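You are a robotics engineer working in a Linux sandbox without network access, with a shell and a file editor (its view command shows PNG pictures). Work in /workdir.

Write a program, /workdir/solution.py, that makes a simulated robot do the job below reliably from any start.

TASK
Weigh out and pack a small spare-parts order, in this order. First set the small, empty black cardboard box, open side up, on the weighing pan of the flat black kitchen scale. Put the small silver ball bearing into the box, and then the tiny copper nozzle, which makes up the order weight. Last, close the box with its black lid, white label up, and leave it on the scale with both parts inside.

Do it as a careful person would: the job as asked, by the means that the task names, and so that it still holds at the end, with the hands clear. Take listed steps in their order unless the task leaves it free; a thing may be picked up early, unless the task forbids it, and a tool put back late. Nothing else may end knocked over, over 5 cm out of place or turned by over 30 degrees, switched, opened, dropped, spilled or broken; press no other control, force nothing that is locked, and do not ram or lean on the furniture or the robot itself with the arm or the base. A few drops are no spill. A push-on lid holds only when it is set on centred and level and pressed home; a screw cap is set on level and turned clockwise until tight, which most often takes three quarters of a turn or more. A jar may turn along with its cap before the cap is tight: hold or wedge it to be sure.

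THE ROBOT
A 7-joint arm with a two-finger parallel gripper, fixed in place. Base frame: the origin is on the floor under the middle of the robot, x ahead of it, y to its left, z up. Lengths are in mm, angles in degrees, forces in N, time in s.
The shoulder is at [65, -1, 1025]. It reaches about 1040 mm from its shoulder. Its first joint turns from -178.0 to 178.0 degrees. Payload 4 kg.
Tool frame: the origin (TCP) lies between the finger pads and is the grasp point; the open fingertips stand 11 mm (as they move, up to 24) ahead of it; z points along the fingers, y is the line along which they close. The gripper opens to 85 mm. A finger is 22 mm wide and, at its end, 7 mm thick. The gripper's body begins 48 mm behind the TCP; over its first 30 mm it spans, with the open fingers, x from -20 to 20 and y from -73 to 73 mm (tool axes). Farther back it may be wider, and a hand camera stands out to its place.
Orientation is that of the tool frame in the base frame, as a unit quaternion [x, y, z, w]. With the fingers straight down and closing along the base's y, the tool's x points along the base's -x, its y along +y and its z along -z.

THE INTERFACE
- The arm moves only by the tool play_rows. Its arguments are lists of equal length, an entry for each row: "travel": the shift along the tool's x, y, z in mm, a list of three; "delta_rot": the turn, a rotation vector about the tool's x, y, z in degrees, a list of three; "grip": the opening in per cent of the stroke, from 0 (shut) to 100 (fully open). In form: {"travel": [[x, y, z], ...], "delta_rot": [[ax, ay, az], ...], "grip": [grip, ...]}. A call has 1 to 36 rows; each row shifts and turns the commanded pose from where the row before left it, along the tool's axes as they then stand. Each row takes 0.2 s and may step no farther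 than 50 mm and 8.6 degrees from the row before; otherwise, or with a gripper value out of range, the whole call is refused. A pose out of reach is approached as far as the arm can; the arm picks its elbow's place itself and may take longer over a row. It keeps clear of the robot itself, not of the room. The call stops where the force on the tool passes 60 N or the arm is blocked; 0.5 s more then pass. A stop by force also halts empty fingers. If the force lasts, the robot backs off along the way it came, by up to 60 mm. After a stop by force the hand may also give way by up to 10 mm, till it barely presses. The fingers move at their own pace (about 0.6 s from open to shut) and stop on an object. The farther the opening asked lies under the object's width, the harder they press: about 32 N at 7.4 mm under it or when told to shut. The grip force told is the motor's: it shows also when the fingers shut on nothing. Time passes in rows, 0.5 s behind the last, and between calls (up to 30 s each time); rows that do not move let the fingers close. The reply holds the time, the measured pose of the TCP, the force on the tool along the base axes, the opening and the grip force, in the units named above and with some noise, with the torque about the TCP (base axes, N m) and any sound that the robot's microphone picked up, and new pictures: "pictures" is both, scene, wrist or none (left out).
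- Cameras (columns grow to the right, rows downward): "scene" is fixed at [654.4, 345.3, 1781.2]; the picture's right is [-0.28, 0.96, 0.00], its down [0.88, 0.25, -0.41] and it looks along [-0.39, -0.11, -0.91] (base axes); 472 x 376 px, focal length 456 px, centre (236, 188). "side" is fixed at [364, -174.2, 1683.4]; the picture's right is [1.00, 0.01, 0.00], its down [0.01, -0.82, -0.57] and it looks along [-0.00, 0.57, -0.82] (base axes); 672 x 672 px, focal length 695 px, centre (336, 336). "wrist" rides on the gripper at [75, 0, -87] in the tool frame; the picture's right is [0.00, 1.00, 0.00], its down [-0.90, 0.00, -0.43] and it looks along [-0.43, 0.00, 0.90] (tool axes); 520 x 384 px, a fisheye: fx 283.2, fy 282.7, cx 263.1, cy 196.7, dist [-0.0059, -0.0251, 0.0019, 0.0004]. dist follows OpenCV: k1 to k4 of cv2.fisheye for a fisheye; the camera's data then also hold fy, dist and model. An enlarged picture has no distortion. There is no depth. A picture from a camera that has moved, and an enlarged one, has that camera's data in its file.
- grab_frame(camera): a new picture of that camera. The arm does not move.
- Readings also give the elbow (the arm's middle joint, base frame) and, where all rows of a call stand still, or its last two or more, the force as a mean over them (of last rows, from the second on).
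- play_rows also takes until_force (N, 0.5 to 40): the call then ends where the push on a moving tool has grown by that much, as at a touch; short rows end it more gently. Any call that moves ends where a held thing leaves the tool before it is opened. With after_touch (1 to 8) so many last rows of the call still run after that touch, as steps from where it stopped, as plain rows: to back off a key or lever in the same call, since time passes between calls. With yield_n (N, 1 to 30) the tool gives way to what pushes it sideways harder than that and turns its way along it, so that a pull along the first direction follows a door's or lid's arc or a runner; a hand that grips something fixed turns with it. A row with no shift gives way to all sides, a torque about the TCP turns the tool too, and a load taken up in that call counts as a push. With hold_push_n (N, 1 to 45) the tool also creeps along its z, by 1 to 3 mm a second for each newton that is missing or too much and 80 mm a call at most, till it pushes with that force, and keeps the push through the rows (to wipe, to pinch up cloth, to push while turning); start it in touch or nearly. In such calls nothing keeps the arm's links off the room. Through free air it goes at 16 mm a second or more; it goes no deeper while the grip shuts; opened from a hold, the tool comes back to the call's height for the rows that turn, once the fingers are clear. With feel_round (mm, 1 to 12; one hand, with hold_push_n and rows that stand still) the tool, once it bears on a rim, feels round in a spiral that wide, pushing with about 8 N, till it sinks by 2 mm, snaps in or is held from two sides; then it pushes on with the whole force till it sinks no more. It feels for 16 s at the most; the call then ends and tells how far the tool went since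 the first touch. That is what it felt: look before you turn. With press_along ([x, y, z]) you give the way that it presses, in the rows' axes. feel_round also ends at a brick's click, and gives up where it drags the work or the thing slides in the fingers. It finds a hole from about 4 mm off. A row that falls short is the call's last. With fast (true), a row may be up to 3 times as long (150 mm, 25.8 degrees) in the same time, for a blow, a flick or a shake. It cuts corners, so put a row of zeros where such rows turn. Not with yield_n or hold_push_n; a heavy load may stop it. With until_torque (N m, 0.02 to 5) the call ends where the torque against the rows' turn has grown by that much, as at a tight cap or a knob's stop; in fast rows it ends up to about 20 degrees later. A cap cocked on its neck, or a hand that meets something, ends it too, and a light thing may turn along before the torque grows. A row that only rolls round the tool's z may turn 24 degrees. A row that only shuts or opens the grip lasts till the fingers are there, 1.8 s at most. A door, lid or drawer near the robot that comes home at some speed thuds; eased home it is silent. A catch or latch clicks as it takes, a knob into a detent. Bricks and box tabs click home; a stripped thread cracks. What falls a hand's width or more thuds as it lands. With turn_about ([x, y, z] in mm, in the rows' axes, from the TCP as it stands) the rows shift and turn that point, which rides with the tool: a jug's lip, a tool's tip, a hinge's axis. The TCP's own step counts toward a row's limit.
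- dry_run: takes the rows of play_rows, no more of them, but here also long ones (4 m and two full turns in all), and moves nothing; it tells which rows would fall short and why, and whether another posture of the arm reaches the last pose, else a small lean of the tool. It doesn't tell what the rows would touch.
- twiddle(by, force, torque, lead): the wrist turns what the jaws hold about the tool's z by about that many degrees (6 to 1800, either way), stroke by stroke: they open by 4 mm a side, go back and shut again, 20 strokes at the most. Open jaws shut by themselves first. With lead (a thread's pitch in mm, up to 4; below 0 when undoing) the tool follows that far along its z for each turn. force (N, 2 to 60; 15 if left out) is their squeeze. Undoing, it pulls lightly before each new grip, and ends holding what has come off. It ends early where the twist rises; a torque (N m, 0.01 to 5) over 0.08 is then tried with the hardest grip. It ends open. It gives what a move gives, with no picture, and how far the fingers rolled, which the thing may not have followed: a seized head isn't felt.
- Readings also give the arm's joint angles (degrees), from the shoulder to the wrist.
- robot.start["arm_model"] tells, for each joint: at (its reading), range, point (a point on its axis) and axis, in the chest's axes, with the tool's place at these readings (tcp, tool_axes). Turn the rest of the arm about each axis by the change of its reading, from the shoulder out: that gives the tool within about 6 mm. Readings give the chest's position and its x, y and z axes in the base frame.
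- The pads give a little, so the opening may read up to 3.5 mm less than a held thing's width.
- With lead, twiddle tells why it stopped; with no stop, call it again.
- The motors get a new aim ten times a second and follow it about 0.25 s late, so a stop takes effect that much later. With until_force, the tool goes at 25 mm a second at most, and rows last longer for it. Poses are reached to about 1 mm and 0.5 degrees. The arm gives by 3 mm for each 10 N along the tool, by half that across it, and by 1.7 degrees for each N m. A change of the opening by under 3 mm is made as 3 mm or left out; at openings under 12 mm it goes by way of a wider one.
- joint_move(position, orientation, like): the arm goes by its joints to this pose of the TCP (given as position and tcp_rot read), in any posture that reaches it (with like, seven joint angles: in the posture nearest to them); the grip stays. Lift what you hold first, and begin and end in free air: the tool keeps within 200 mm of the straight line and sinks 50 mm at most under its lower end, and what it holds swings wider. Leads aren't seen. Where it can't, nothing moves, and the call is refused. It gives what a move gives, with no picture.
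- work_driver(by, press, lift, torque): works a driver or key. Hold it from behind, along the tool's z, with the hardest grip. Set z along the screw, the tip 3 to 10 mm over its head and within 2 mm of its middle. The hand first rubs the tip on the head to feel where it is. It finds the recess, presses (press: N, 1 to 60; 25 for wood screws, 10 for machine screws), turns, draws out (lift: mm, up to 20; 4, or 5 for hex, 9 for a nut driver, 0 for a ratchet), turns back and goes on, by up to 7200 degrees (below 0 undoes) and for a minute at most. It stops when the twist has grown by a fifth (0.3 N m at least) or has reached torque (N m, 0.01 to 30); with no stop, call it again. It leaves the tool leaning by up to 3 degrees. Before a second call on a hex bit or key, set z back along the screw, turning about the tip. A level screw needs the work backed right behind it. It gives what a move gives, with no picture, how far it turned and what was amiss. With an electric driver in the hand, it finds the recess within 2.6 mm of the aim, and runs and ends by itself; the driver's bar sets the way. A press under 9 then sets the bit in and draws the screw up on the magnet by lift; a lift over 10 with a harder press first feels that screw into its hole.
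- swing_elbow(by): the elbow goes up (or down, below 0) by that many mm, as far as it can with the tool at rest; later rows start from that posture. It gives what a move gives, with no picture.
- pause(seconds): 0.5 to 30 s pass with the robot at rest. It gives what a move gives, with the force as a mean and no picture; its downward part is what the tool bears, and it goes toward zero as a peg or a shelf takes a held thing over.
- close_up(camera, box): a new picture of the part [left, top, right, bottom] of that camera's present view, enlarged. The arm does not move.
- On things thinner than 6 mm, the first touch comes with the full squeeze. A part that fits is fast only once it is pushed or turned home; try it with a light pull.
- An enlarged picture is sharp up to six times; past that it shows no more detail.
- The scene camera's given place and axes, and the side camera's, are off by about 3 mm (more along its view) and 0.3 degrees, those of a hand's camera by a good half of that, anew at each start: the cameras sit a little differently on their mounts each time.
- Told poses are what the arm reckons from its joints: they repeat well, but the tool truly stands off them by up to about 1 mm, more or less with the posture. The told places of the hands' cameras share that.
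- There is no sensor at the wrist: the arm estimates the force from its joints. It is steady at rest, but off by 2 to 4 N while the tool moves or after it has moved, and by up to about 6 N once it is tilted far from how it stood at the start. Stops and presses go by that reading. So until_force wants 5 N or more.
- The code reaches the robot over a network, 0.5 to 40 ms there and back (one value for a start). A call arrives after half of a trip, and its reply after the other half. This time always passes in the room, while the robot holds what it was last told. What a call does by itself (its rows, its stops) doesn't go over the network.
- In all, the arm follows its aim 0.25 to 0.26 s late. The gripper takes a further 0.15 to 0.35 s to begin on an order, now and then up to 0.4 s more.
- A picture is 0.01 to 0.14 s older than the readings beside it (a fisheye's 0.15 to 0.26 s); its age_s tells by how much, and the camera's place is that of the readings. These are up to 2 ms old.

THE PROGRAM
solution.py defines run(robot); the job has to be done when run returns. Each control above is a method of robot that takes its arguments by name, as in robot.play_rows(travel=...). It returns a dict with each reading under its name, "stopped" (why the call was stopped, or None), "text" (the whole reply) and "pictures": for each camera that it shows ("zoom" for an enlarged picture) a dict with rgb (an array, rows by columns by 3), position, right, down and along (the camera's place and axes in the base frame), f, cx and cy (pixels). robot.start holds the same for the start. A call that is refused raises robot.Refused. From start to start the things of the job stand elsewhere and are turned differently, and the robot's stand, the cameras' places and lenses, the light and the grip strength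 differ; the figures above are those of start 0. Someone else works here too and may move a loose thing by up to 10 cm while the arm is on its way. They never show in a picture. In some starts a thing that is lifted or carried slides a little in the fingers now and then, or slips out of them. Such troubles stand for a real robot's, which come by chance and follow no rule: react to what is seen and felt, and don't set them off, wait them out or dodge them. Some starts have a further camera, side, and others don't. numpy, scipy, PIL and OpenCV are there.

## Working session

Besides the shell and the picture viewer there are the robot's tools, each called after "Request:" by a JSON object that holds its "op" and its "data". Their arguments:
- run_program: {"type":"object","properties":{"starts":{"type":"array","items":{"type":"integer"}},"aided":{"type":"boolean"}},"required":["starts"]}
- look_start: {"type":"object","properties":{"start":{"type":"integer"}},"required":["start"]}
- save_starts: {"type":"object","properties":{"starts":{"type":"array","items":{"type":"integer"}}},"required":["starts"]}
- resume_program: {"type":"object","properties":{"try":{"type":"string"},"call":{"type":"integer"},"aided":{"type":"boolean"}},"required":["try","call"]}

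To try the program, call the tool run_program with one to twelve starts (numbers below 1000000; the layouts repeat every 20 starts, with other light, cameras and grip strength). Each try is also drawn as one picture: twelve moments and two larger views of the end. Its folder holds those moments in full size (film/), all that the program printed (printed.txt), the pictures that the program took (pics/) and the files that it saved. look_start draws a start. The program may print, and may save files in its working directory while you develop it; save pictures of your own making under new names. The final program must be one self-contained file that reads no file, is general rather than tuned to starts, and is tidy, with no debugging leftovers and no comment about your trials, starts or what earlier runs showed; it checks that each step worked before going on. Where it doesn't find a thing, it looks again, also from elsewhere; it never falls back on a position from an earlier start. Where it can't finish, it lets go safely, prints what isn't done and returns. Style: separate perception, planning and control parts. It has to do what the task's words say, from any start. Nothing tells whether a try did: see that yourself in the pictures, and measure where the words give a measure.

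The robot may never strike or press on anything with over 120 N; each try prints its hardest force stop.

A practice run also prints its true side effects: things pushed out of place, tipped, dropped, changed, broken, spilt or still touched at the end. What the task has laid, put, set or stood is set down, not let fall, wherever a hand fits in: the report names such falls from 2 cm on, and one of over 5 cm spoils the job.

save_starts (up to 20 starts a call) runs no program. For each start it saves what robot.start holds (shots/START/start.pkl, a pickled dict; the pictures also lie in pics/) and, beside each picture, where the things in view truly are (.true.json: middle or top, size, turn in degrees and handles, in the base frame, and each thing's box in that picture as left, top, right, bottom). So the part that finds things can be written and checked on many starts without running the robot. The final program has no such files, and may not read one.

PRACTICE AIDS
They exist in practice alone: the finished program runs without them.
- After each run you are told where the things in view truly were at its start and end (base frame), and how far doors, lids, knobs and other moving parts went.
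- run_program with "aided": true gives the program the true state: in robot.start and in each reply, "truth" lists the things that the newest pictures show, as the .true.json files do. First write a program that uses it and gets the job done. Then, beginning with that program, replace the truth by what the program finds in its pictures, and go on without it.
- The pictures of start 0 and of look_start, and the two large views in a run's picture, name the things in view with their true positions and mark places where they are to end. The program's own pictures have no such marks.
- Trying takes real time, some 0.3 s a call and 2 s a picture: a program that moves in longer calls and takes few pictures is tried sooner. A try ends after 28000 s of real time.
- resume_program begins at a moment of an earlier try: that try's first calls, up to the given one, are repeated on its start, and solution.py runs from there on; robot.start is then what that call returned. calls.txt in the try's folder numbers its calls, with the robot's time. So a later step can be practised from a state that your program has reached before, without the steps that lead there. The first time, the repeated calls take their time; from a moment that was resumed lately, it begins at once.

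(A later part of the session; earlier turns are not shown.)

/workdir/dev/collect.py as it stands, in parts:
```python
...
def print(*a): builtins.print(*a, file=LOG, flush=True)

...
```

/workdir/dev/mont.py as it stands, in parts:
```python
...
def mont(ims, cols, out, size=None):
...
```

```bash
cd /workdir && ls && ls dev runs && cat dev/collect.py && cat dev/mont.py && nproc && free -g
```

```text
dev
pics
runs
shots
solution.py
start0
v
dev:
collect.py
lib0.py
lib1.py
mont.py

runs:
002_start0
003_start0
004_start0
005_start0
005_start1
005_start2
005_start3
005_start4
005_start5
006_start1
007_start0
008_start0
008_start1
008_start12
008_start14
008_start18
008_start2
008_start3
008_start6
008_start7
008_start8
import numpy as np, cv2, pickle, time, builtins
from scipy.spatial.transform import Rotation as Rot
LOG = open('log.txt','w')
def print(*a): builtins.print(*a, file=LOG, flush=True)

def U(a): return np.array([np.cos(np.radians(a)), np.sin(np.radians(a)), 0])
def frame(psi, lean=(0,0,0)):
    c, s = np.cos(np.radians(psi)), np.sin(np.radians(psi))
    return np.array([[c, s, 0], [s, -c, 0], [0, 0, -1.0]]) @ Rot.from_rotvec(lean, degrees=True).as_matrix()
def tip(w): return 11.6 + np.sqrt(57.5**2 - (37 - (85 - w) / 2)**2) - 44
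def near(a, ref, per=180): return a + per*np.round((ref-a)/per)
def azim(p): return np.degrees(np.arctan2(p[1], p[0]-60))
def heading(p, R): return near(np.degrees(np.arctan2(R[0,1], -R[1,1])), azim(p), 360)
def Rz(a): return Rot.from_euler('z', a, degrees=True).as_matrix()
Z = np.array([0,0,1.0])

class Arm:
    def __init__(s, robot):
        s.r = robot; s.last = robot.start; s.grip = 100; s.truth = {}
        s.note(robot.start); s.shots=[]; s.cp, s.cR = s.p, s.R
    def note(s, rep):
        if 'position' in rep: s.last = rep
        for t in (rep.get('truth') or []): s.truth[t['name']] = t
        for l in rep['text'].split('\n'):
            if l.split(':')[0] not in ('time_s','position','tcp_rot','wrist_force','ft_torque','width','gripper_force','joint angles','elbow','chest position','chest axes','taken',"joints allow a turn about the tool's z of") and 'times;' not in l and 'changed by as much' not in l and not l.startswith('truth'):
                print('  NOTE', l[:250], s.last['joint angles'])
        return rep
    @property
    def p(s): return np.array(s.last['position'], float)
    @property
    def R(s): return Rot.from_quat(s.last['tcp_rot']).as_matrix()
    def follow(s, poses, **kw):
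        for i in range(0, len(poses), 36):
            part = poses[i:i+36]; tr, dr = [], []; pa, Ra = s.cp, s.cR; path=[(pa,Ra)]+part
            for pb, Rb in part:
                tr.append((Ra.T@(pb-pa)).tolist()); dr.append(Rot.from_matrix(Ra.T@Rb).as_rotvec(degrees=True).tolist()); pa, Ra = pb, Rb
            rep = s.note(s.r.play_rows(travel=tr, delta_rot=dr, grip=[s.grip]*len(tr), **kw))
            s.cp, s.cR = pa, Ra
            off = np.linalg.norm(s.p-pa) > 3 or Rot.from_matrix(s.R.T@Ra).magnitude() > 0.03
            if rep['stopped'] or off:
                s.cp, s.cR = s.p, s.R; break
        print('go', np.round(poses[-1][0],1), '->', rep['position'], round(heading(s.p,s.R),1), 'w', rep['width'], rep['gripper_force'], 'F', rep['wrist_force'], (rep['stopped'] or '')[:40], 't', rep['time_s'])
        return rep
    def go(s, p, R=None, w=None, step=40, hold=1, turn=8.0, **kw):
        p0, R0 = s.cp, s.cR; p = np.array(p, float)
        if R is None: R = R0
        if np.isscalar(R): R = frame(R)
        if w is not None: s.grip = w/0.85
        h0, h1 = heading(p0, R0), heading(p, R)
        e0, e1 = [Rot.from_matrix(frame(h).T@r).as_rotvec(degrees=True) for h, r in ((h0,R0),(h1,R))]
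        n = int(max(1, np.ceil(np.linalg.norm(p-p0)/step), np.ceil((abs(h1-h0)+np.linalg.norm(e1-e0))/turn)))
        poses = [(p0+(p-p0)*t, frame(h0+(h1-h0)*t, e0+(e1-e0)*t)) for t in np.arange(1,n+1)/n]
        return s.follow(poses+[poses[-1]]*hold, **kw)
    def jaws(s, w):
        s.grip = w/0.85
        return s.follow([(s.cp, s.cR)])
    def shot(s, tag, P=None, r=45, box=None):
        if box is None:
            q = s.R.T @ (np.array(P)-s.p) - [75,0,-87]
            v = np.array([q[1], q@[-.9024,0,-.4309], q@[-.4309,0,.9024]])
            th = np.arctan2(np.hypot(v[0],v[1]), v[2]); k = 283*th/np.hypot(v[0],v[1])
            u = np.array([263+k*v[0], 196.7+k*v[1]]); h = 283*np.arctan(r/np.linalg.norm(v)); W,H = 520,384
            box = [int(max(0,u[0]-h)), int(max(0,u[1]-h)), int(min(W,u[0]+h)), int(min(H,u[1]+h))]
        rep = s.note(s.r.close_up(camera='wrist', box=box))
        s.shots.append(dict(tag=tag, pic=rep['pictures']['zoom'], p=s.p, R=s.R, w=s.last['width'], truth=dict(s.truth), seen=[t['name'] for t in rep['truth']]))

def run(robot):
    a = Arm(robot)
    try: job(a, robot)
    finally: pickle.dump(a.shots, open('shots.pkl','wb'))

def job(a, robot):
    T = 880
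    rng = np.random.default_rng(int(abs(robot.start['pictures']['scene']['position'][0])*10))
    def C(n): return np.array(a.truth[n]['centre'])
    def held(tag, n, r=45):
        a.shot(tag, a.p+a.R@[0,0,20], r)
        t = a.truth[n]; print('   REL', tag, np.round(a.R.T@(C(n)-a.p),1), t['centre'], t['yaw'], t['tilt'])
    def look(n, tag, psi, w, r=45):
        for k in range(4):
            c = C(n)
            h = near(a.truth[n]['yaw'], 40) if psi is None else psi
            a.go([c[0], c[1], T+170], h, w=85)
            a.shot(tag+'_wide', c, 125)
            a.go([c[0], c[1], T+75], h)
            if k == 0: a.shot('fingers', box=[140,190,390,300])
            a.shot(tag+'_look', c, r)
            if np.linalg.norm(C(n)-c) < 2: a.jaws(w); return c, h
            print('   MOVED', n, c, C(n), a.truth[n]['yaw'], a.last['time_s'])
    def view_box(tag, h, z):
        bc = C('nozzle box')
        a.go([*(bc-65*U(h))[:2], z], h, step=25)
        a.shot(tag, bc+7*Z, 42)
        return C('nozzle box')
    first = True
    for az, r in [(10,400),(10,560),(35,560),(35,400),(60,400),(60,560)]:
        R = frame(az, (0,25.5,0)); cam = [60,0,1290]+r*U(az); p = cam - R@[75,0,-87]
        if first:
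            a.note(robot.joint_move(position=p.tolist(), orientation=Rot.from_matrix(R).as_quat().tolist(), like=[az,10,0,80,0,70,0])); a.cp, a.cR = p, R; first=False
            print(a.last['joint angles'])
        a.go(p, R, w=85, hold=2)
        a.shot('survey', box=[123,20,403,270])
    pan = np.array(a.truth['kitchen scale pan']['top'])
    c, psi = look('nozzle box', 'box', None, 60)
    a.go([c[0], c[1], T+tip(40)+2], step=20); held('box_pre', 'nozzle box')
    a.jaws(35)
    a.go([c[0], c[1], T+tip(40)+30], step=15)
    held('box_held', 'nozzle box')
    B = 45
    a.go([pan[0], pan[1], T+tip(40)+30], B, step=25)
    held('box_carried', 'nozzle box')
    a.go([pan[0], pan[1], pan[2]+tip(40)-4], B, step=1.5, until_force=6, hold=0)
    a.jaws(55)
    a.go([pan[0], pan[1], 965], B, w=55, step=20); a.jaws(85)
    view_box('pan_empty', B, 965)
    c, psi = look('ball bearing', 'brg', B-90, 40, 30)
    a.go([c[0], c[1], T+tip(22)+1.5], step=20); held('brg_pre', 'ball bearing', 30)
    a.jaws(17)
    a.go([c[0], c[1], 945], step=15)
    held('brg_held', 'ball bearing', 30)
    bc = view_box('pan_empty_brg', B-90, 945)
    q = (bc - 3*U(B) + 4*U(B+90))[:2]
    a.go([*q, 945], step=25)
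    held('brg_carried', 'ball bearing', 30)
    a.go([*q, pan[2]+tip(22)+9.5], step=1.5, until_force=6, hold=0)
    a.jaws(25)
    a.go([*q, 965], step=15); a.jaws(85)
    view_box('pan_brg', B-90, 965)
    c, psi = look('copper nozzle', 'noz', B, 25, 25)
    a.go([*(c-5*U(B))[:2], T+tip(7)+5], step=20); held('noz_pre', 'copper nozzle', 25)
    a.jaws(3)
    a.go([c[0], c[1], 945], step=15)
    held('noz_held', 'copper nozzle', 25)
    bc = view_box('pan_brg_noz', B, 945)
    q = (bc + 11*U(B) - 3*U(B+90))[:2]
    a.go([*q, 945], step=25)
    held('noz_carried', 'copper nozzle', 25)
    a.go([*q, pan[2]+tip(22)+10], step=1.5, until_force=6, hold=0)
    a.jaws(11)
    a.go([*q, 965], step=15); a.jaws(85)
    view_box('pan_both', B, 965)
    a.go([*bc[:2], T+170], B); a.shot('pan_wide', bc, 125)
    c, psi = look('nozzle box lid', 'lid', None, 65)
    a.go([c[0], c[1], T+tip(45)+2], step=20); held('lid_pre', 'nozzle box lid')
    a.jaws(39)
    a.go([c[0], c[1], 945], step=15)
    held('lid_held', 'nozzle box lid')
    B = near(a.truth['nozzle box']['yaw'], B)
    bc = view_box('pan_both_lid', B, 945)
    held('lid_carried', 'nozzle box lid')
    rel = a.R.T@(C('nozzle box lid')-a.p)
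    err = rng.uniform(-1,1,3); print('   ERR', err.round(2))
    Rb = Rz(B+err[2]); K = np.array([bc[0], bc[1], 913]) + Rb@[-27+err[0], -20+err[1], 0]
    Ct = rel + [-27.6, 20.6, 6.5]
    def pose(off, f):
        R = Rb @ Rot.from_rotvec(np.array([6.5,-5,0])*f, degrees=True).as_matrix() @ frame(0)
        return K + Rb@off - R@Ct, R
    a.go(*pose([-2.5,-2.5,6], 1), step=20)
    a.go(*pose([-2.5,-2.5,-3], 1), step=1.5, until_force=6)
    a.follow([pose([o,o,-3], 1) for o in np.linspace(-2.5,1,5)[1:]] + [pose([1+0.8*t,1+0.8*t,-3], 1-t) for t in np.linspace(0,1,9)[1:]], until_force=6)
    held('lid_level', 'nozzle box lid'); print('   BOX', bc, C('nozzle box'), a.truth['nozzle box']['yaw'])
    a.go(a.cp-16*Z, step=1, until_force=10, hold=0)
    held('lid_on', 'nozzle box lid')
    a.jaws(60)
    a.go([*bc[:2], 965], step=15); a.jaws(85)
    view_box('lid_done', B, 965)
    print('   END', [(n[-7:], C(n).tolist(), a.truth[n]['tilt']) for n in ('nozzle box','ball bearing','copper nozzle','nozzle box lid')])
import sys, cv2, numpy as np
def mont(ims, cols, out, size=None):
    if size is None:
        h=max(i.shape[0] for i in ims); w=max(i.shape[1] for i in ims)
    else: w,h=size
    T=[]
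    for i in ims:
        if i.ndim==2: i=cv2.cvtColor(i,cv2.COLOR_GRAY2BGR)
        if size is not None:
            k=min(w/i.shape[1],h/i.shape[0]); i=cv2.resize(i,None,fx=k,fy=k,interpolation=cv2.INTER_AREA)[:h,:w]
        t=np.zeros((h,w,3),np.uint8); t[:i.shape[0],:i.shape[1]]=i; T.append(t)
    while len(T)%cols: T.append(np.zeros((h,w,3),np.uint8))
    cv2.imwrite(out,np.vstack([np.hstack(T[r:r+cols]) for r in range(0,len(T),cols)]))
if __name__=='__main__':
    out,cols=sys.argv[1],int(sys.argv[2])
    fs=sys.argv[3:]; size=None; g=1
    while fs[0].startswith('-'):
        if fs[0][1]=='s': size=(int(fs[0][2:]),)*2
        if fs[0][1]=='g': g=float(fs[0][2:])
        fs=fs[1:]
    mont([(255*(cv2.imread(f)/255.)**g).astype(np.uint8) for f in fs],cols,out,size)
2
               total        used        free      shared  buff/cache   available
Mem:               3           0           3           0           0           3
Swap:              0           0           0
```

```bash
cd /workdir && cat dev/lib1.py | head -120; python3 -c "
import pickle
S=pickle.load(open('runs/008_start0/shots.pkl','rb'))
print([(i,s['tag']) for i,s in enumerate(S)])
s=S[0]; print({k:(v if k!='rgb' else v.shape) for k,v in s['pic'].items()})
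for k,v in S[6]['truth'].items(): print(k,v)
st=pickle.load(open('shots/0/start.pkl','rb')); print(st.keys()); print(st['arm_model']); print({k:(v if k!='rgb' else v.shape) for k,v in st['pictures']['wrist'].items()})
"; python3 -c "import cv2,scipy,numpy;print(cv2.__version__,scipy.__version__,numpy.__version__)"
```

```text
import numpy as np, cv2, pickle, time
from scipy.spatial.transform import Rotation as Rot

def frame(psi, tilt=0.0):
    c, s = np.cos(np.radians(psi)), np.sin(np.radians(psi))
    R = np.array([[c, s, 0], [s, -c, 0], [0, 0, -1.0]])
    return R @ Rot.from_euler('y', tilt, degrees=True).as_matrix()

def tip(w):
    return 11.6 + np.sqrt(57.5**2 - (37 - (85 - w) / 2)**2) - 44

def U(a): return np.array([np.cos(np.radians(a)), np.sin(np.radians(a))])

class Arm:
    def __init__(s, robot):
        s.r = robot; s.last = robot.start; s.grip = min(100, robot.start['width']/0.85); s.truth = {}
        s.note(robot.start); s.shots=[]
        s.cp = s.p; s.cR = s.R; s.cpsi = s.psi()
    def note(s, rep):
        if 'position' in rep: s.last = rep
        for t in (rep.get('truth') or []):
            if isinstance(t, dict): s.truth[t['name']] = t
        return rep
    @property
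    def p(s): return np.array(s.last['position'], float)
    @property
    def R(s): return Rot.from_quat(s.last['tcp_rot']).as_matrix()
    def psi(s):
        R = s.R; y = R[:,1]
        h = np.degrees(np.arctan2(y[0], -y[1]))
        az = np.degrees(np.arctan2(s.p[1], s.p[0]-60))
        ref = s.last['joint angles'][6] + az
        return h + 360*np.round((ref-h)/360)
    def go(s, p, psi=None, tilt=0.0, w=None, step=40, hold=0, **kw):
        p0, R0, psi0 = s.cp, s.cR, s.cpsi
        if psi is None: psi = psi0
        if w is not None: s.grip = w/0.85
        e0 = Rot.from_matrix(frame(psi0).T @ R0).as_rotvec()
        e1 = np.array([0, np.radians(tilt), 0])
        p = np.array(p, float)
        n = int(max(1, np.ceil(np.linalg.norm(p-p0)/step), np.ceil(np.hypot(psi-psi0, np.degrees(np.linalg.norm(e1-e0)))/8.0)))
        tr, dr = [], []
        pa, Ra = p0, R0
        for k in range(1, n+1):
            t = k/n
            pb = p0 + (p-p0)*t
            Rb = frame(psi0+(psi-psi0)*t) @ Rot.from_rotvec(e0+(e1-e0)*t).as_matrix()
            tr.append((Ra.T@(pb-pa)).tolist()); dr.append(Rot.from_matrix(Ra.T@Rb).as_rotvec(degrees=True).tolist())
            pa, Ra = pb, Rb
        tr += [[0,0,0]]*hold; dr += [[0,0,0]]*hold
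        for i in range(0, len(tr), 36):
            rep = s.note(s.r.play_rows(travel=tr[i:i+36], delta_rot=dr[i:i+36], grip=[s.grip]*len(tr[i:i+36]), **kw))
            if rep['stopped']: break
        s.cp, s.cR, s.cpsi = p, Rb, psi
        if rep['stopped']:
            d = (p-p0)/np.linalg.norm(p-p0); s.cp = p0 + d*((s.p-p0)@d)
        print('go', np.round(p,1), round(psi,1), '->', rep['position'], round(s.psi(),2), 'w', rep['width'], rep['gripper_force'], 'F', rep['wrist_force'], (rep['stopped'] or '')[:40], 't', rep['time_s'], [l for l in rep['text'].split('\n') if 'sound' in l or 'hear' in l or 'micro' in l])
        return rep
    def jaws(s, w, n=1):
        s.grip = w/0.85
        rep = s.note(s.r.play_rows(travel=[[0,0,0]]*n, delta_rot=[[0,0,0]]*n, grip=[s.grip]*n))
        print('jaws', w, '->', rep['position'], 'w', rep['width'], rep['gripper_force'], 'F', rep['wrist_force'], rep['stopped'], 't', rep['time_s'])
        return rep
    def wait(s, t=0.5):
        return s.note(s.r.pause(seconds=t))
    def shot(s, tag, P=None, r=45, box=None, cam='wrist'):
        if box is None:
            if cam == 'wrist':
                q = s.R.T @ (np.array(P)-s.p) - [75,0,-87]
                v = np.array([q[1], q@[-.9024,0,-.4309], q@[-.4309,0,.9024]])
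                th = np.arctan2(np.hypot(v[0],v[1]), v[2]); k = 283*th/np.hypot(v[0],v[1])
                u = np.array([263+k*v[0], 196.7+k*v[1]]); h = 283*r/np.linalg.norm(v); W,H = 520,384
            else:
                c = s.r.start['pictures'][cam]; q = np.array(P)-c['position']; d=q@c['along']
                u = np.array([c['cx']+c['f']*(q@c['right'])/d, c['cy']+c['f']*(q@c['down'])/d]); h = c['f']*r/d; H,W = c['rgb'].shape[:2]
            box = [int(max(0,u[0]-h)), int(max(0,u[1]-h)), int(min(W,u[0]+h)), int(min(H,u[1]+h))]
        rep = s.note(s.r.close_up(camera=cam, box=box))
        pic = rep['pictures']['zoom']
        s.shots.append(dict(tag=tag, pic=pic, p=s.p, R=s.R, w=s.last['width'], truth=dict(s.truth), cam=cam))
        cv2.imwrite(f'{len(s.shots):03d}_{tag}.png', pic['rgb'][:,:,::-1])
        return pic
    def save(s):
        pickle.dump(s.shots, open('shots.pkl','wb'))
[(0, 'survey'), (1, 'survey'), (2, 'survey'), (3, 'survey'), (4, 'survey'), (5, 'survey'), (6, 'box_wide'), (7, 'fingers'), (8, 'box_look'), (9, 'box_pre'), (10, 'box_held'), (11, 'box_carried'), (12, 'pan_empty'), (13, 'brg_wide'), (14, 'fingers'), (15, 'brg_look'), (16, 'brg_pre'), (17, 'brg_held'), (18, 'pan_empty_brg'), (19, 'brg_carried'), (20, 'pan_brg'), (21, 'noz_wide'), (22, 'fingers'), (23, 'noz_look'), (24, 'noz_pre'), (25, 'noz_held'), (26, 'pan_brg_noz'), (27, 'noz_carried'), (28, 'pan_both'), (29, 'pan_wide'), (30, 'lid_wide'), (31, 'fingers'), (32, 'lid_look'), (33, 'lid_pre'), (34, 'lid_held'), (35, 'pan_both_lid'), (36, 'lid_carried'), (37, 'lid_level'), (38, 'lid_on'), (39, 'lid_done')]
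{'position': array([ 454.4,   70.1, 1289.9]), 'right': array([ 1.745e-01, -9.847e-01,  4.000e-04]), 'down': array([-9.847e-01, -1.745e-01, -1.000e-04]), 'along': array([ 2.e-04, -4.e-04, -1.e+00]), 'f': 400.5, 'cx': 260.1, 'cy': 365.8, 'age_s': 0.164, 'rgb': (520, 520, 3)}
nozzle box {'name': 'nozzle box', 'centre': [331.0, 342.0, 887.0], 'size': [54.0, 40.0, 15.0], 'yaw': -33.0, 'tilt': 0, 'foot_top_z': [880.0, 895.0]}
kitchen scale pan {'name': 'kitchen scale pan', 'top': [409.0, 508.0, 898.0], 'size': [146.0, 140.0], 'yaw': -45.0}
ball bearing {'name': 'ball bearing', 'centre': [581.0, 100.0, 883.0], 'size': [22.0, 22.0, 7.0], 'yaw': -64.0, 'tilt': 0, 'foot_top_z': [880.0, 887.0]}
copper nozzle {'name': 'copper nozzle', 'centre': [605.0, 151.0, 886.0], 'size': [8.0, 7.0, 12.0], 'yaw': -85.0, 'tilt': 0, 'foot_top_z': [880.0, 892.0]}
nozzle box lid {'name': 'nozzle box lid', 'centre': [536.0, 199.0, 886.0], 'size': [59.0, 45.0, 13.0], 'yaw': 132.0, 'tilt': 0, 'foot_top_z': [880.0, 893.0]}
kitchen scale tare button {'name': 'kitchen scale tare button', 'centre': [374.0, 395.0, 899.0], 'handles': [[374.0, 395.0, 901.0]], 'moves': 'slides', 'axis': [0.0, 0.0, -1.0], 'now': -0.0, 'shut_open': [0.0, 2.0]}
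kitchen scale {'name': 'kitchen scale', 'centre': [396.0, 495.0, 889.0], 'size': [170.0, 220.0, 18.0], 'yaw': -45.0, 'tilt': 0, 'foot_top_z': [880.0, 898.0]}
spares case latch {'name': 'spares case latch', 'centre': [768.0, 301.0, 965.0], 'handles': [[763.0, 300.0, 965.0]], 'moves': 'slides', 'axis': [0.17, -0.99, 0.0], 'now': 0.0, 'shut_open': [0.0, 26.0]}
spares case lid {'name': 'spares case lid', 'centre': [840.0, 314.0, 977.0], 'handles': [[761.0, 361.0, 974.0]], 'moves': 'turns', 'axis': [-0.17, 0.99, 0.0], 'pivot': [906.0, 325.0, 968.0], 'now': -0.0, 'shut_open': [0.0, 96.0]}
spares case {'name': 'spares case', 'centre': [838.0, 313.0, 924.0], 'size': [230.0, 134.0, 88.0], 'yaw': -80.0, 'tilt': 0, 'foot_top_z': [880.0, 968.0]}
steel parts dish {'name': 'steel parts dish', 'centre': [686.0, 495.0, 901.0], 'size': [150.0, 146.0, 42.0], 'yaw': -45.0, 'tilt': 0, 'foot_top_z': [880.0, 922.0]}
frame corner screw {'name': 'frame corner screw', 'centre': [317.0, 701.0, 902.0], 'moves': 'turns', 'axis': [0.0, 0.0, -1.0], 'pivot': [317.0, 701.0, 900.0], 'now': 0.0, 'shut_open': [0.0, 1440.0]}
frame corner {'name': 'frame corner', 'centre': [354.0, 708.0, 889.0], 'size': [120.0, 78.0, 19.0], 'yaw': -45.0, 'tilt': 0, 'foot_top_z': [880.0, 899.0]}
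dict_keys(['stopped', 'text', 'time_s', 'position', 'tcp_rot', 'wrist_force', 'ft_torque', 'width', 'gripper_force', 'joint angles', 'elbow', 'chest position', 'chest axes', 'pictures', 'arm_model'])
{'at': [83.78, 6.8, 2.55, 76.24, -0.28, 96.84, 98.71], 'range': [[-175.0, 175.0], [-126.0, 126.0], [-175.0, 175.0], [2.0, 145.0], [-175.0, 175.0], [-117.0, 117.0], [-175.0, 175.0]], 'point': [[60.0, 0.0, -128.4], [65.3, -0.6, 0.0], [74.4, 23.5, 208.9], [70.8, 49.2, 417.8], [95.8, 254.7, 443.0], [111.6, 358.6, 455.9], [111.6, 359.0, 288.4]], 'axis': [[0.0, 0.0, 1.0], [-0.9941, 0.1084, 0.0], [-0.0128, -0.1176, -0.993], [-0.9883, 0.1522, -0.0053], [-0.1504, -0.9811, -0.1214], [-0.9884, 0.1516, -0.0005], [-0.0008, -0.0022, 1.0]], 'slides': [False, False, False, False, False, False, False], 'tcp': [111.7, 359.3, 146.4], 'tool_axes': [[-1.0, 0.0003, -0.0008], [0.0003, 1.0, 0.0022], [0.0008, 0.0022, -1.0]]}
{'position': array([  37.2,  359.9, 1258.2]), 'right': array([0.0012, 1.    , 0.0024]), 'down': array([ 0.9023, -0.0021,  0.4309]), 'along': array([ 0.4309,  0.0016, -0.9023]), 'f': 283.2, 'cx': 263.1, 'cy': 196.7, 'fy': 282.7, 'dist': array([-0.0059, -0.0251,  0.0019,  0.0004]), 'model': 'fisheye', 'age_s': 0.167, 'rgb': (384, 520, 3)}
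4.12.0 1.16.1 2.3.5
```

```bash
cd /workdir && cat > dev/sheet.py <<'E'
import sys,pickle,numpy as np,cv2
sys.path.insert(0,'dev')
from mont import mont
# usage: sheet.py out cols size gamma tags runs...
out,cols,size,g,tags=sys.argv[1],int(sys.argv[2]),int(sys.argv[3]),float(sys.argv[4]),sys.argv[5].split(',')
ims=[]
for r in sys.argv[6:]:
    S=pickle.load(open(f'runs/{r}/shots.pkl','rb'))
    for s in S:
        if s['tag'] in tags:
            im=(255*(s['pic']['rgb'][...,::-1]/255.)**g).astype(np.uint8).copy()
            cv2.putText(im,r[4:]+' '+s['tag'],(5,22),0,0.7,(0,255,255),2); ims.append(im)
mont(ims,cols,out,(size,size))
E
python3 dev/sheet.py v/a.png 6 330 0.8 survey 008_start0 008_start3 008_start14
```

```text
(no output)
```

View /workdir/v/a.png

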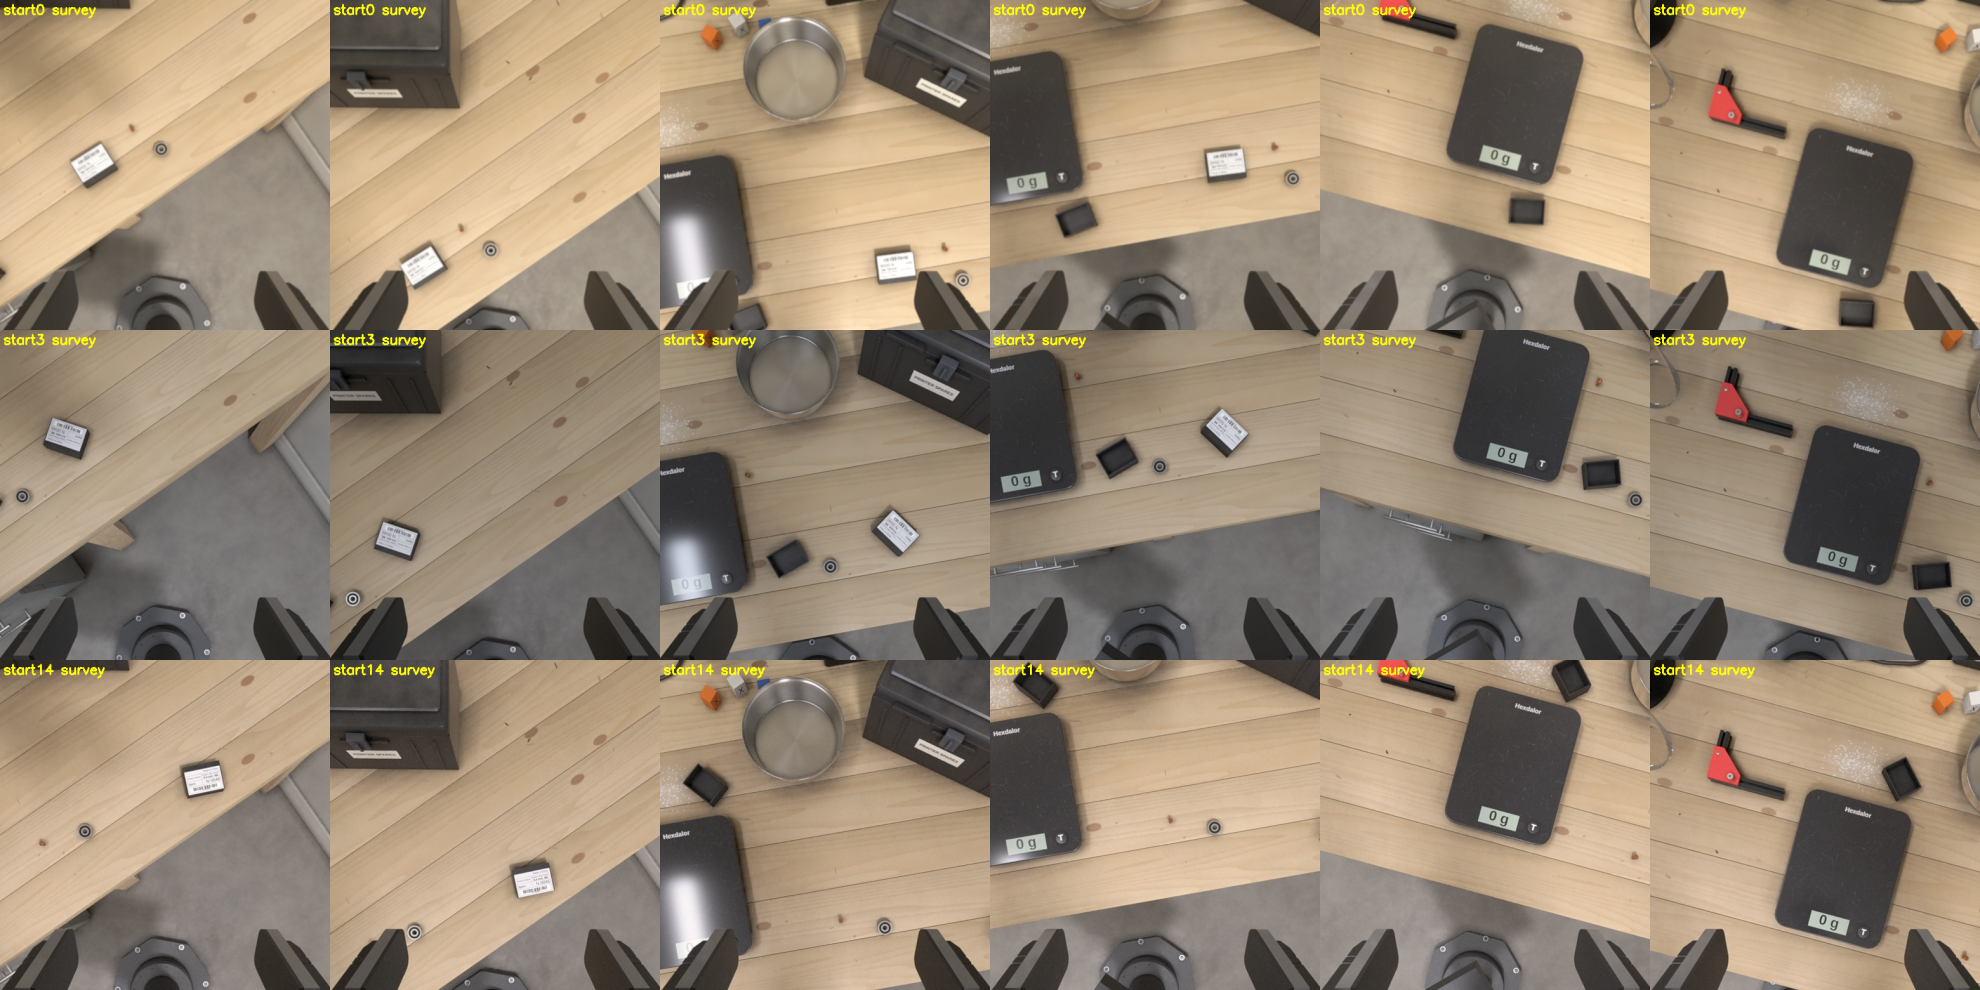

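```bash
cd /workdir && python3 -c "
import pickle,sys,numpy as np,cv2
sys.path.insert(0,'dev')
from mont import mont
S=pickle.load(open('runs/008_start0/shots.pkl','rb'))
ims=[]
for s in S[6:]:
    if s['tag']=='fingers' and ims and len(ims)>3: continue
    im=(255*(s['pic']['rgb'][...,::-1]/255.)**0.7).astype(np.uint8).copy()
    cv2.putText(im,s['tag'],(5,22),0,0.8,(0,255,255),2); ims.append(im)
mont(ims,7,'v/a.png',(285,285))
"
```

```text
(no output)
```

View /workdir/v/a.png

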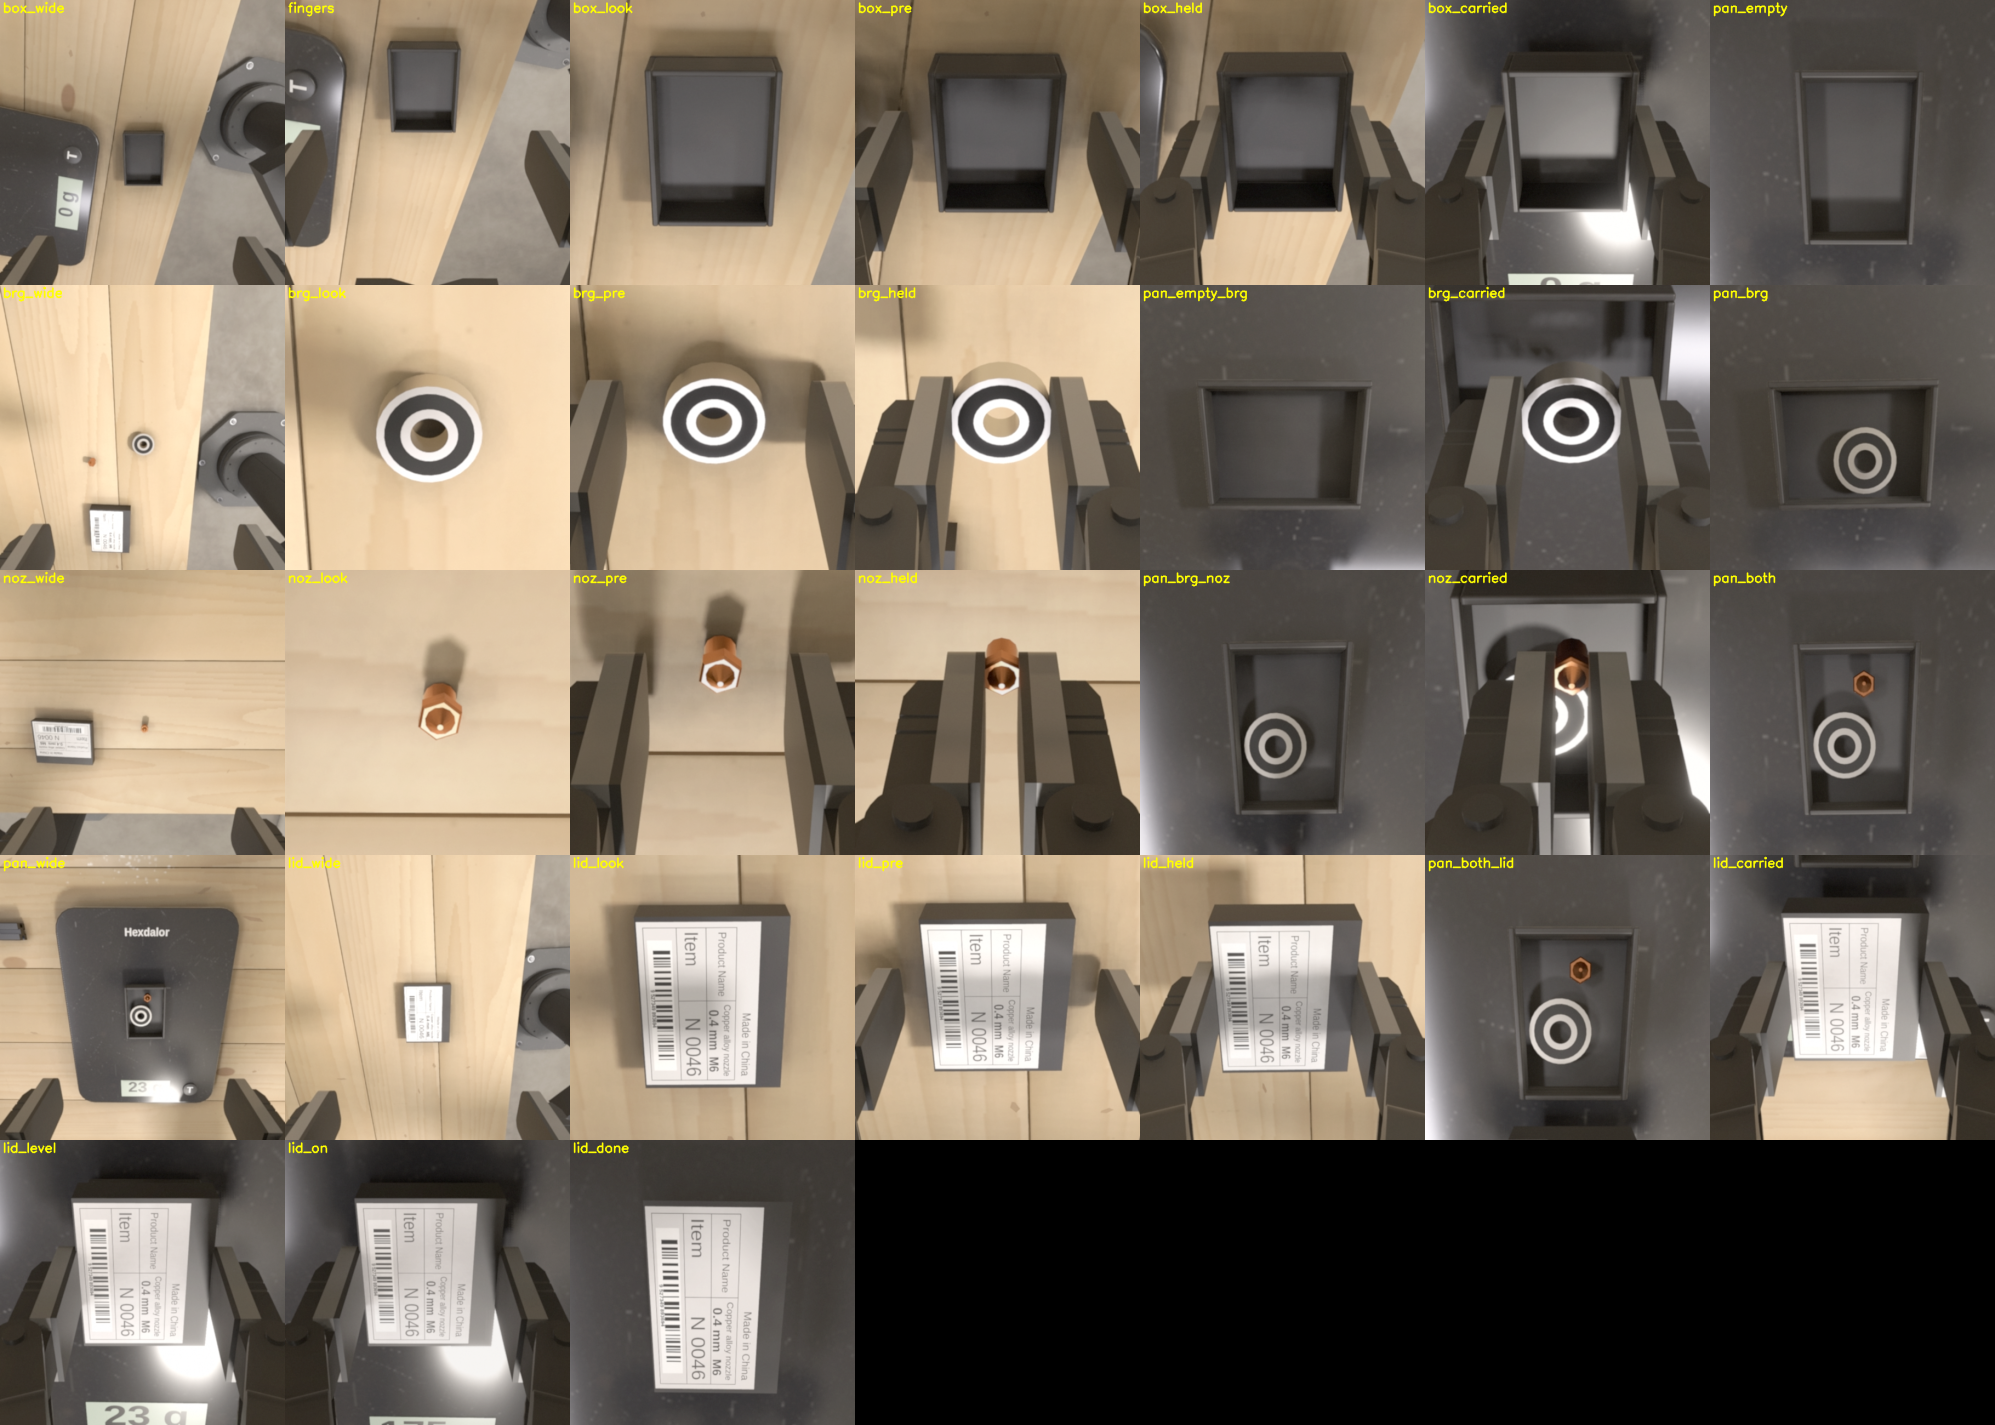

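```bash
cd /workdir && ls runs/008_start0 runs/008_start0/pics | head -30; cat runs/008_start0/pics/$(ls runs/008_start0/pics | grep json | sed -n 8p); python3 dev/sheet.py v/a.png 4 500 0.8 fingers 008_start0 008_start3; grep -n "MOVED\|BOX\|END\|REL" runs/008_start12/log.txt | cut -c1-150
```

```text
runs/008_start0:
calls.txt
film
film.png
log.txt
pics
printed.txt
shots.pkl
solution.py

runs/008_start0/pics:
000_scene.json
000_scene.png
000_side.json
000_side.png
000_wrist.json
000_wrist.png
004_zoom.json
004_zoom.png
006_zoom.json
006_zoom.png
009_zoom.json
009_zoom.png
011_zoom.json
011_zoom.png
013_zoom.json
013_zoom.png
016_zoom.json
016_zoom.png
018_zoom.json
{"position": [260.3, 347.4, 1289.9], "right": [0.8652, -0.5015, 0.001], "down": [-0.5015, -0.8652, -0.0001], "along": [0.0009, -0.0004, -1.0], "f": 400.5, "cx": 260.1, "cy": 365.8, "age_s": 0.161}19:   REL box_pre [ 0.2 -0.3 18.1] [365.0, 367.0, 887.0] -94.0 0
23:   REL box_held [ 0.3 -0.3 17.5] [365.0, 367.0, 916.0] -94.0 0
25:   REL box_carried [ 1.   0.4 22. ] [445.0, 543.0, 911.0] -135.0 0
41:   REL brg_pre [76.3 15.1 93.9] [751.0, 255.0, 883.0] 48.0 0
46:   REL brg_held [70.2 13.  90.3] [751.0, 255.0, 883.0] 48.0 0
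49:   REL brg_carried [372.7 -52.9  62.5] [751.0, 255.0, 883.0] 48.0 0
62:   REL noz_pre [ 4.7 -0.5 24. ] [542.0, 156.0, 886.0] 94.0 0
66:   REL noz_held [ 4.9 -0.1 24.1] [546.0, 159.0, 921.0] 104.0 0
69:   REL noz_carried [ 4.5  0.9 23.7] [468.0, 489.0, 920.0] 104.0 0
83:   REL lid_pre [-0.8 -0.6 17. ] [532.0, 224.0, 886.0] 47.0 0
87:   REL lid_held [-0.3 -0.1 16.6] [532.0, 224.0, 928.0] 46.0 0
89:   REL lid_carried [ 0.   0.2 17.1] [409.0, 435.0, 926.0] 45.0 0
94:   REL lid_level [-0.2  0.3 16.5] [456.0, 484.0, 919.0] 44.0 1
95:   BOX [454. 481. 905.] [456. 484. 906.] -136.0
97:   REL lid_on [ 0.2  0.1 16.3] [456.0, 485.0, 919.0] 44.0 1
104:   END [('zle box', [455.0, 484.0, 905.0], 0), ('bearing', [751.0, 255.0, 883.0], 0), (' nozzle', [470.0, 492.0, 906.0], 0), ('box lid', [457.0, 4
```

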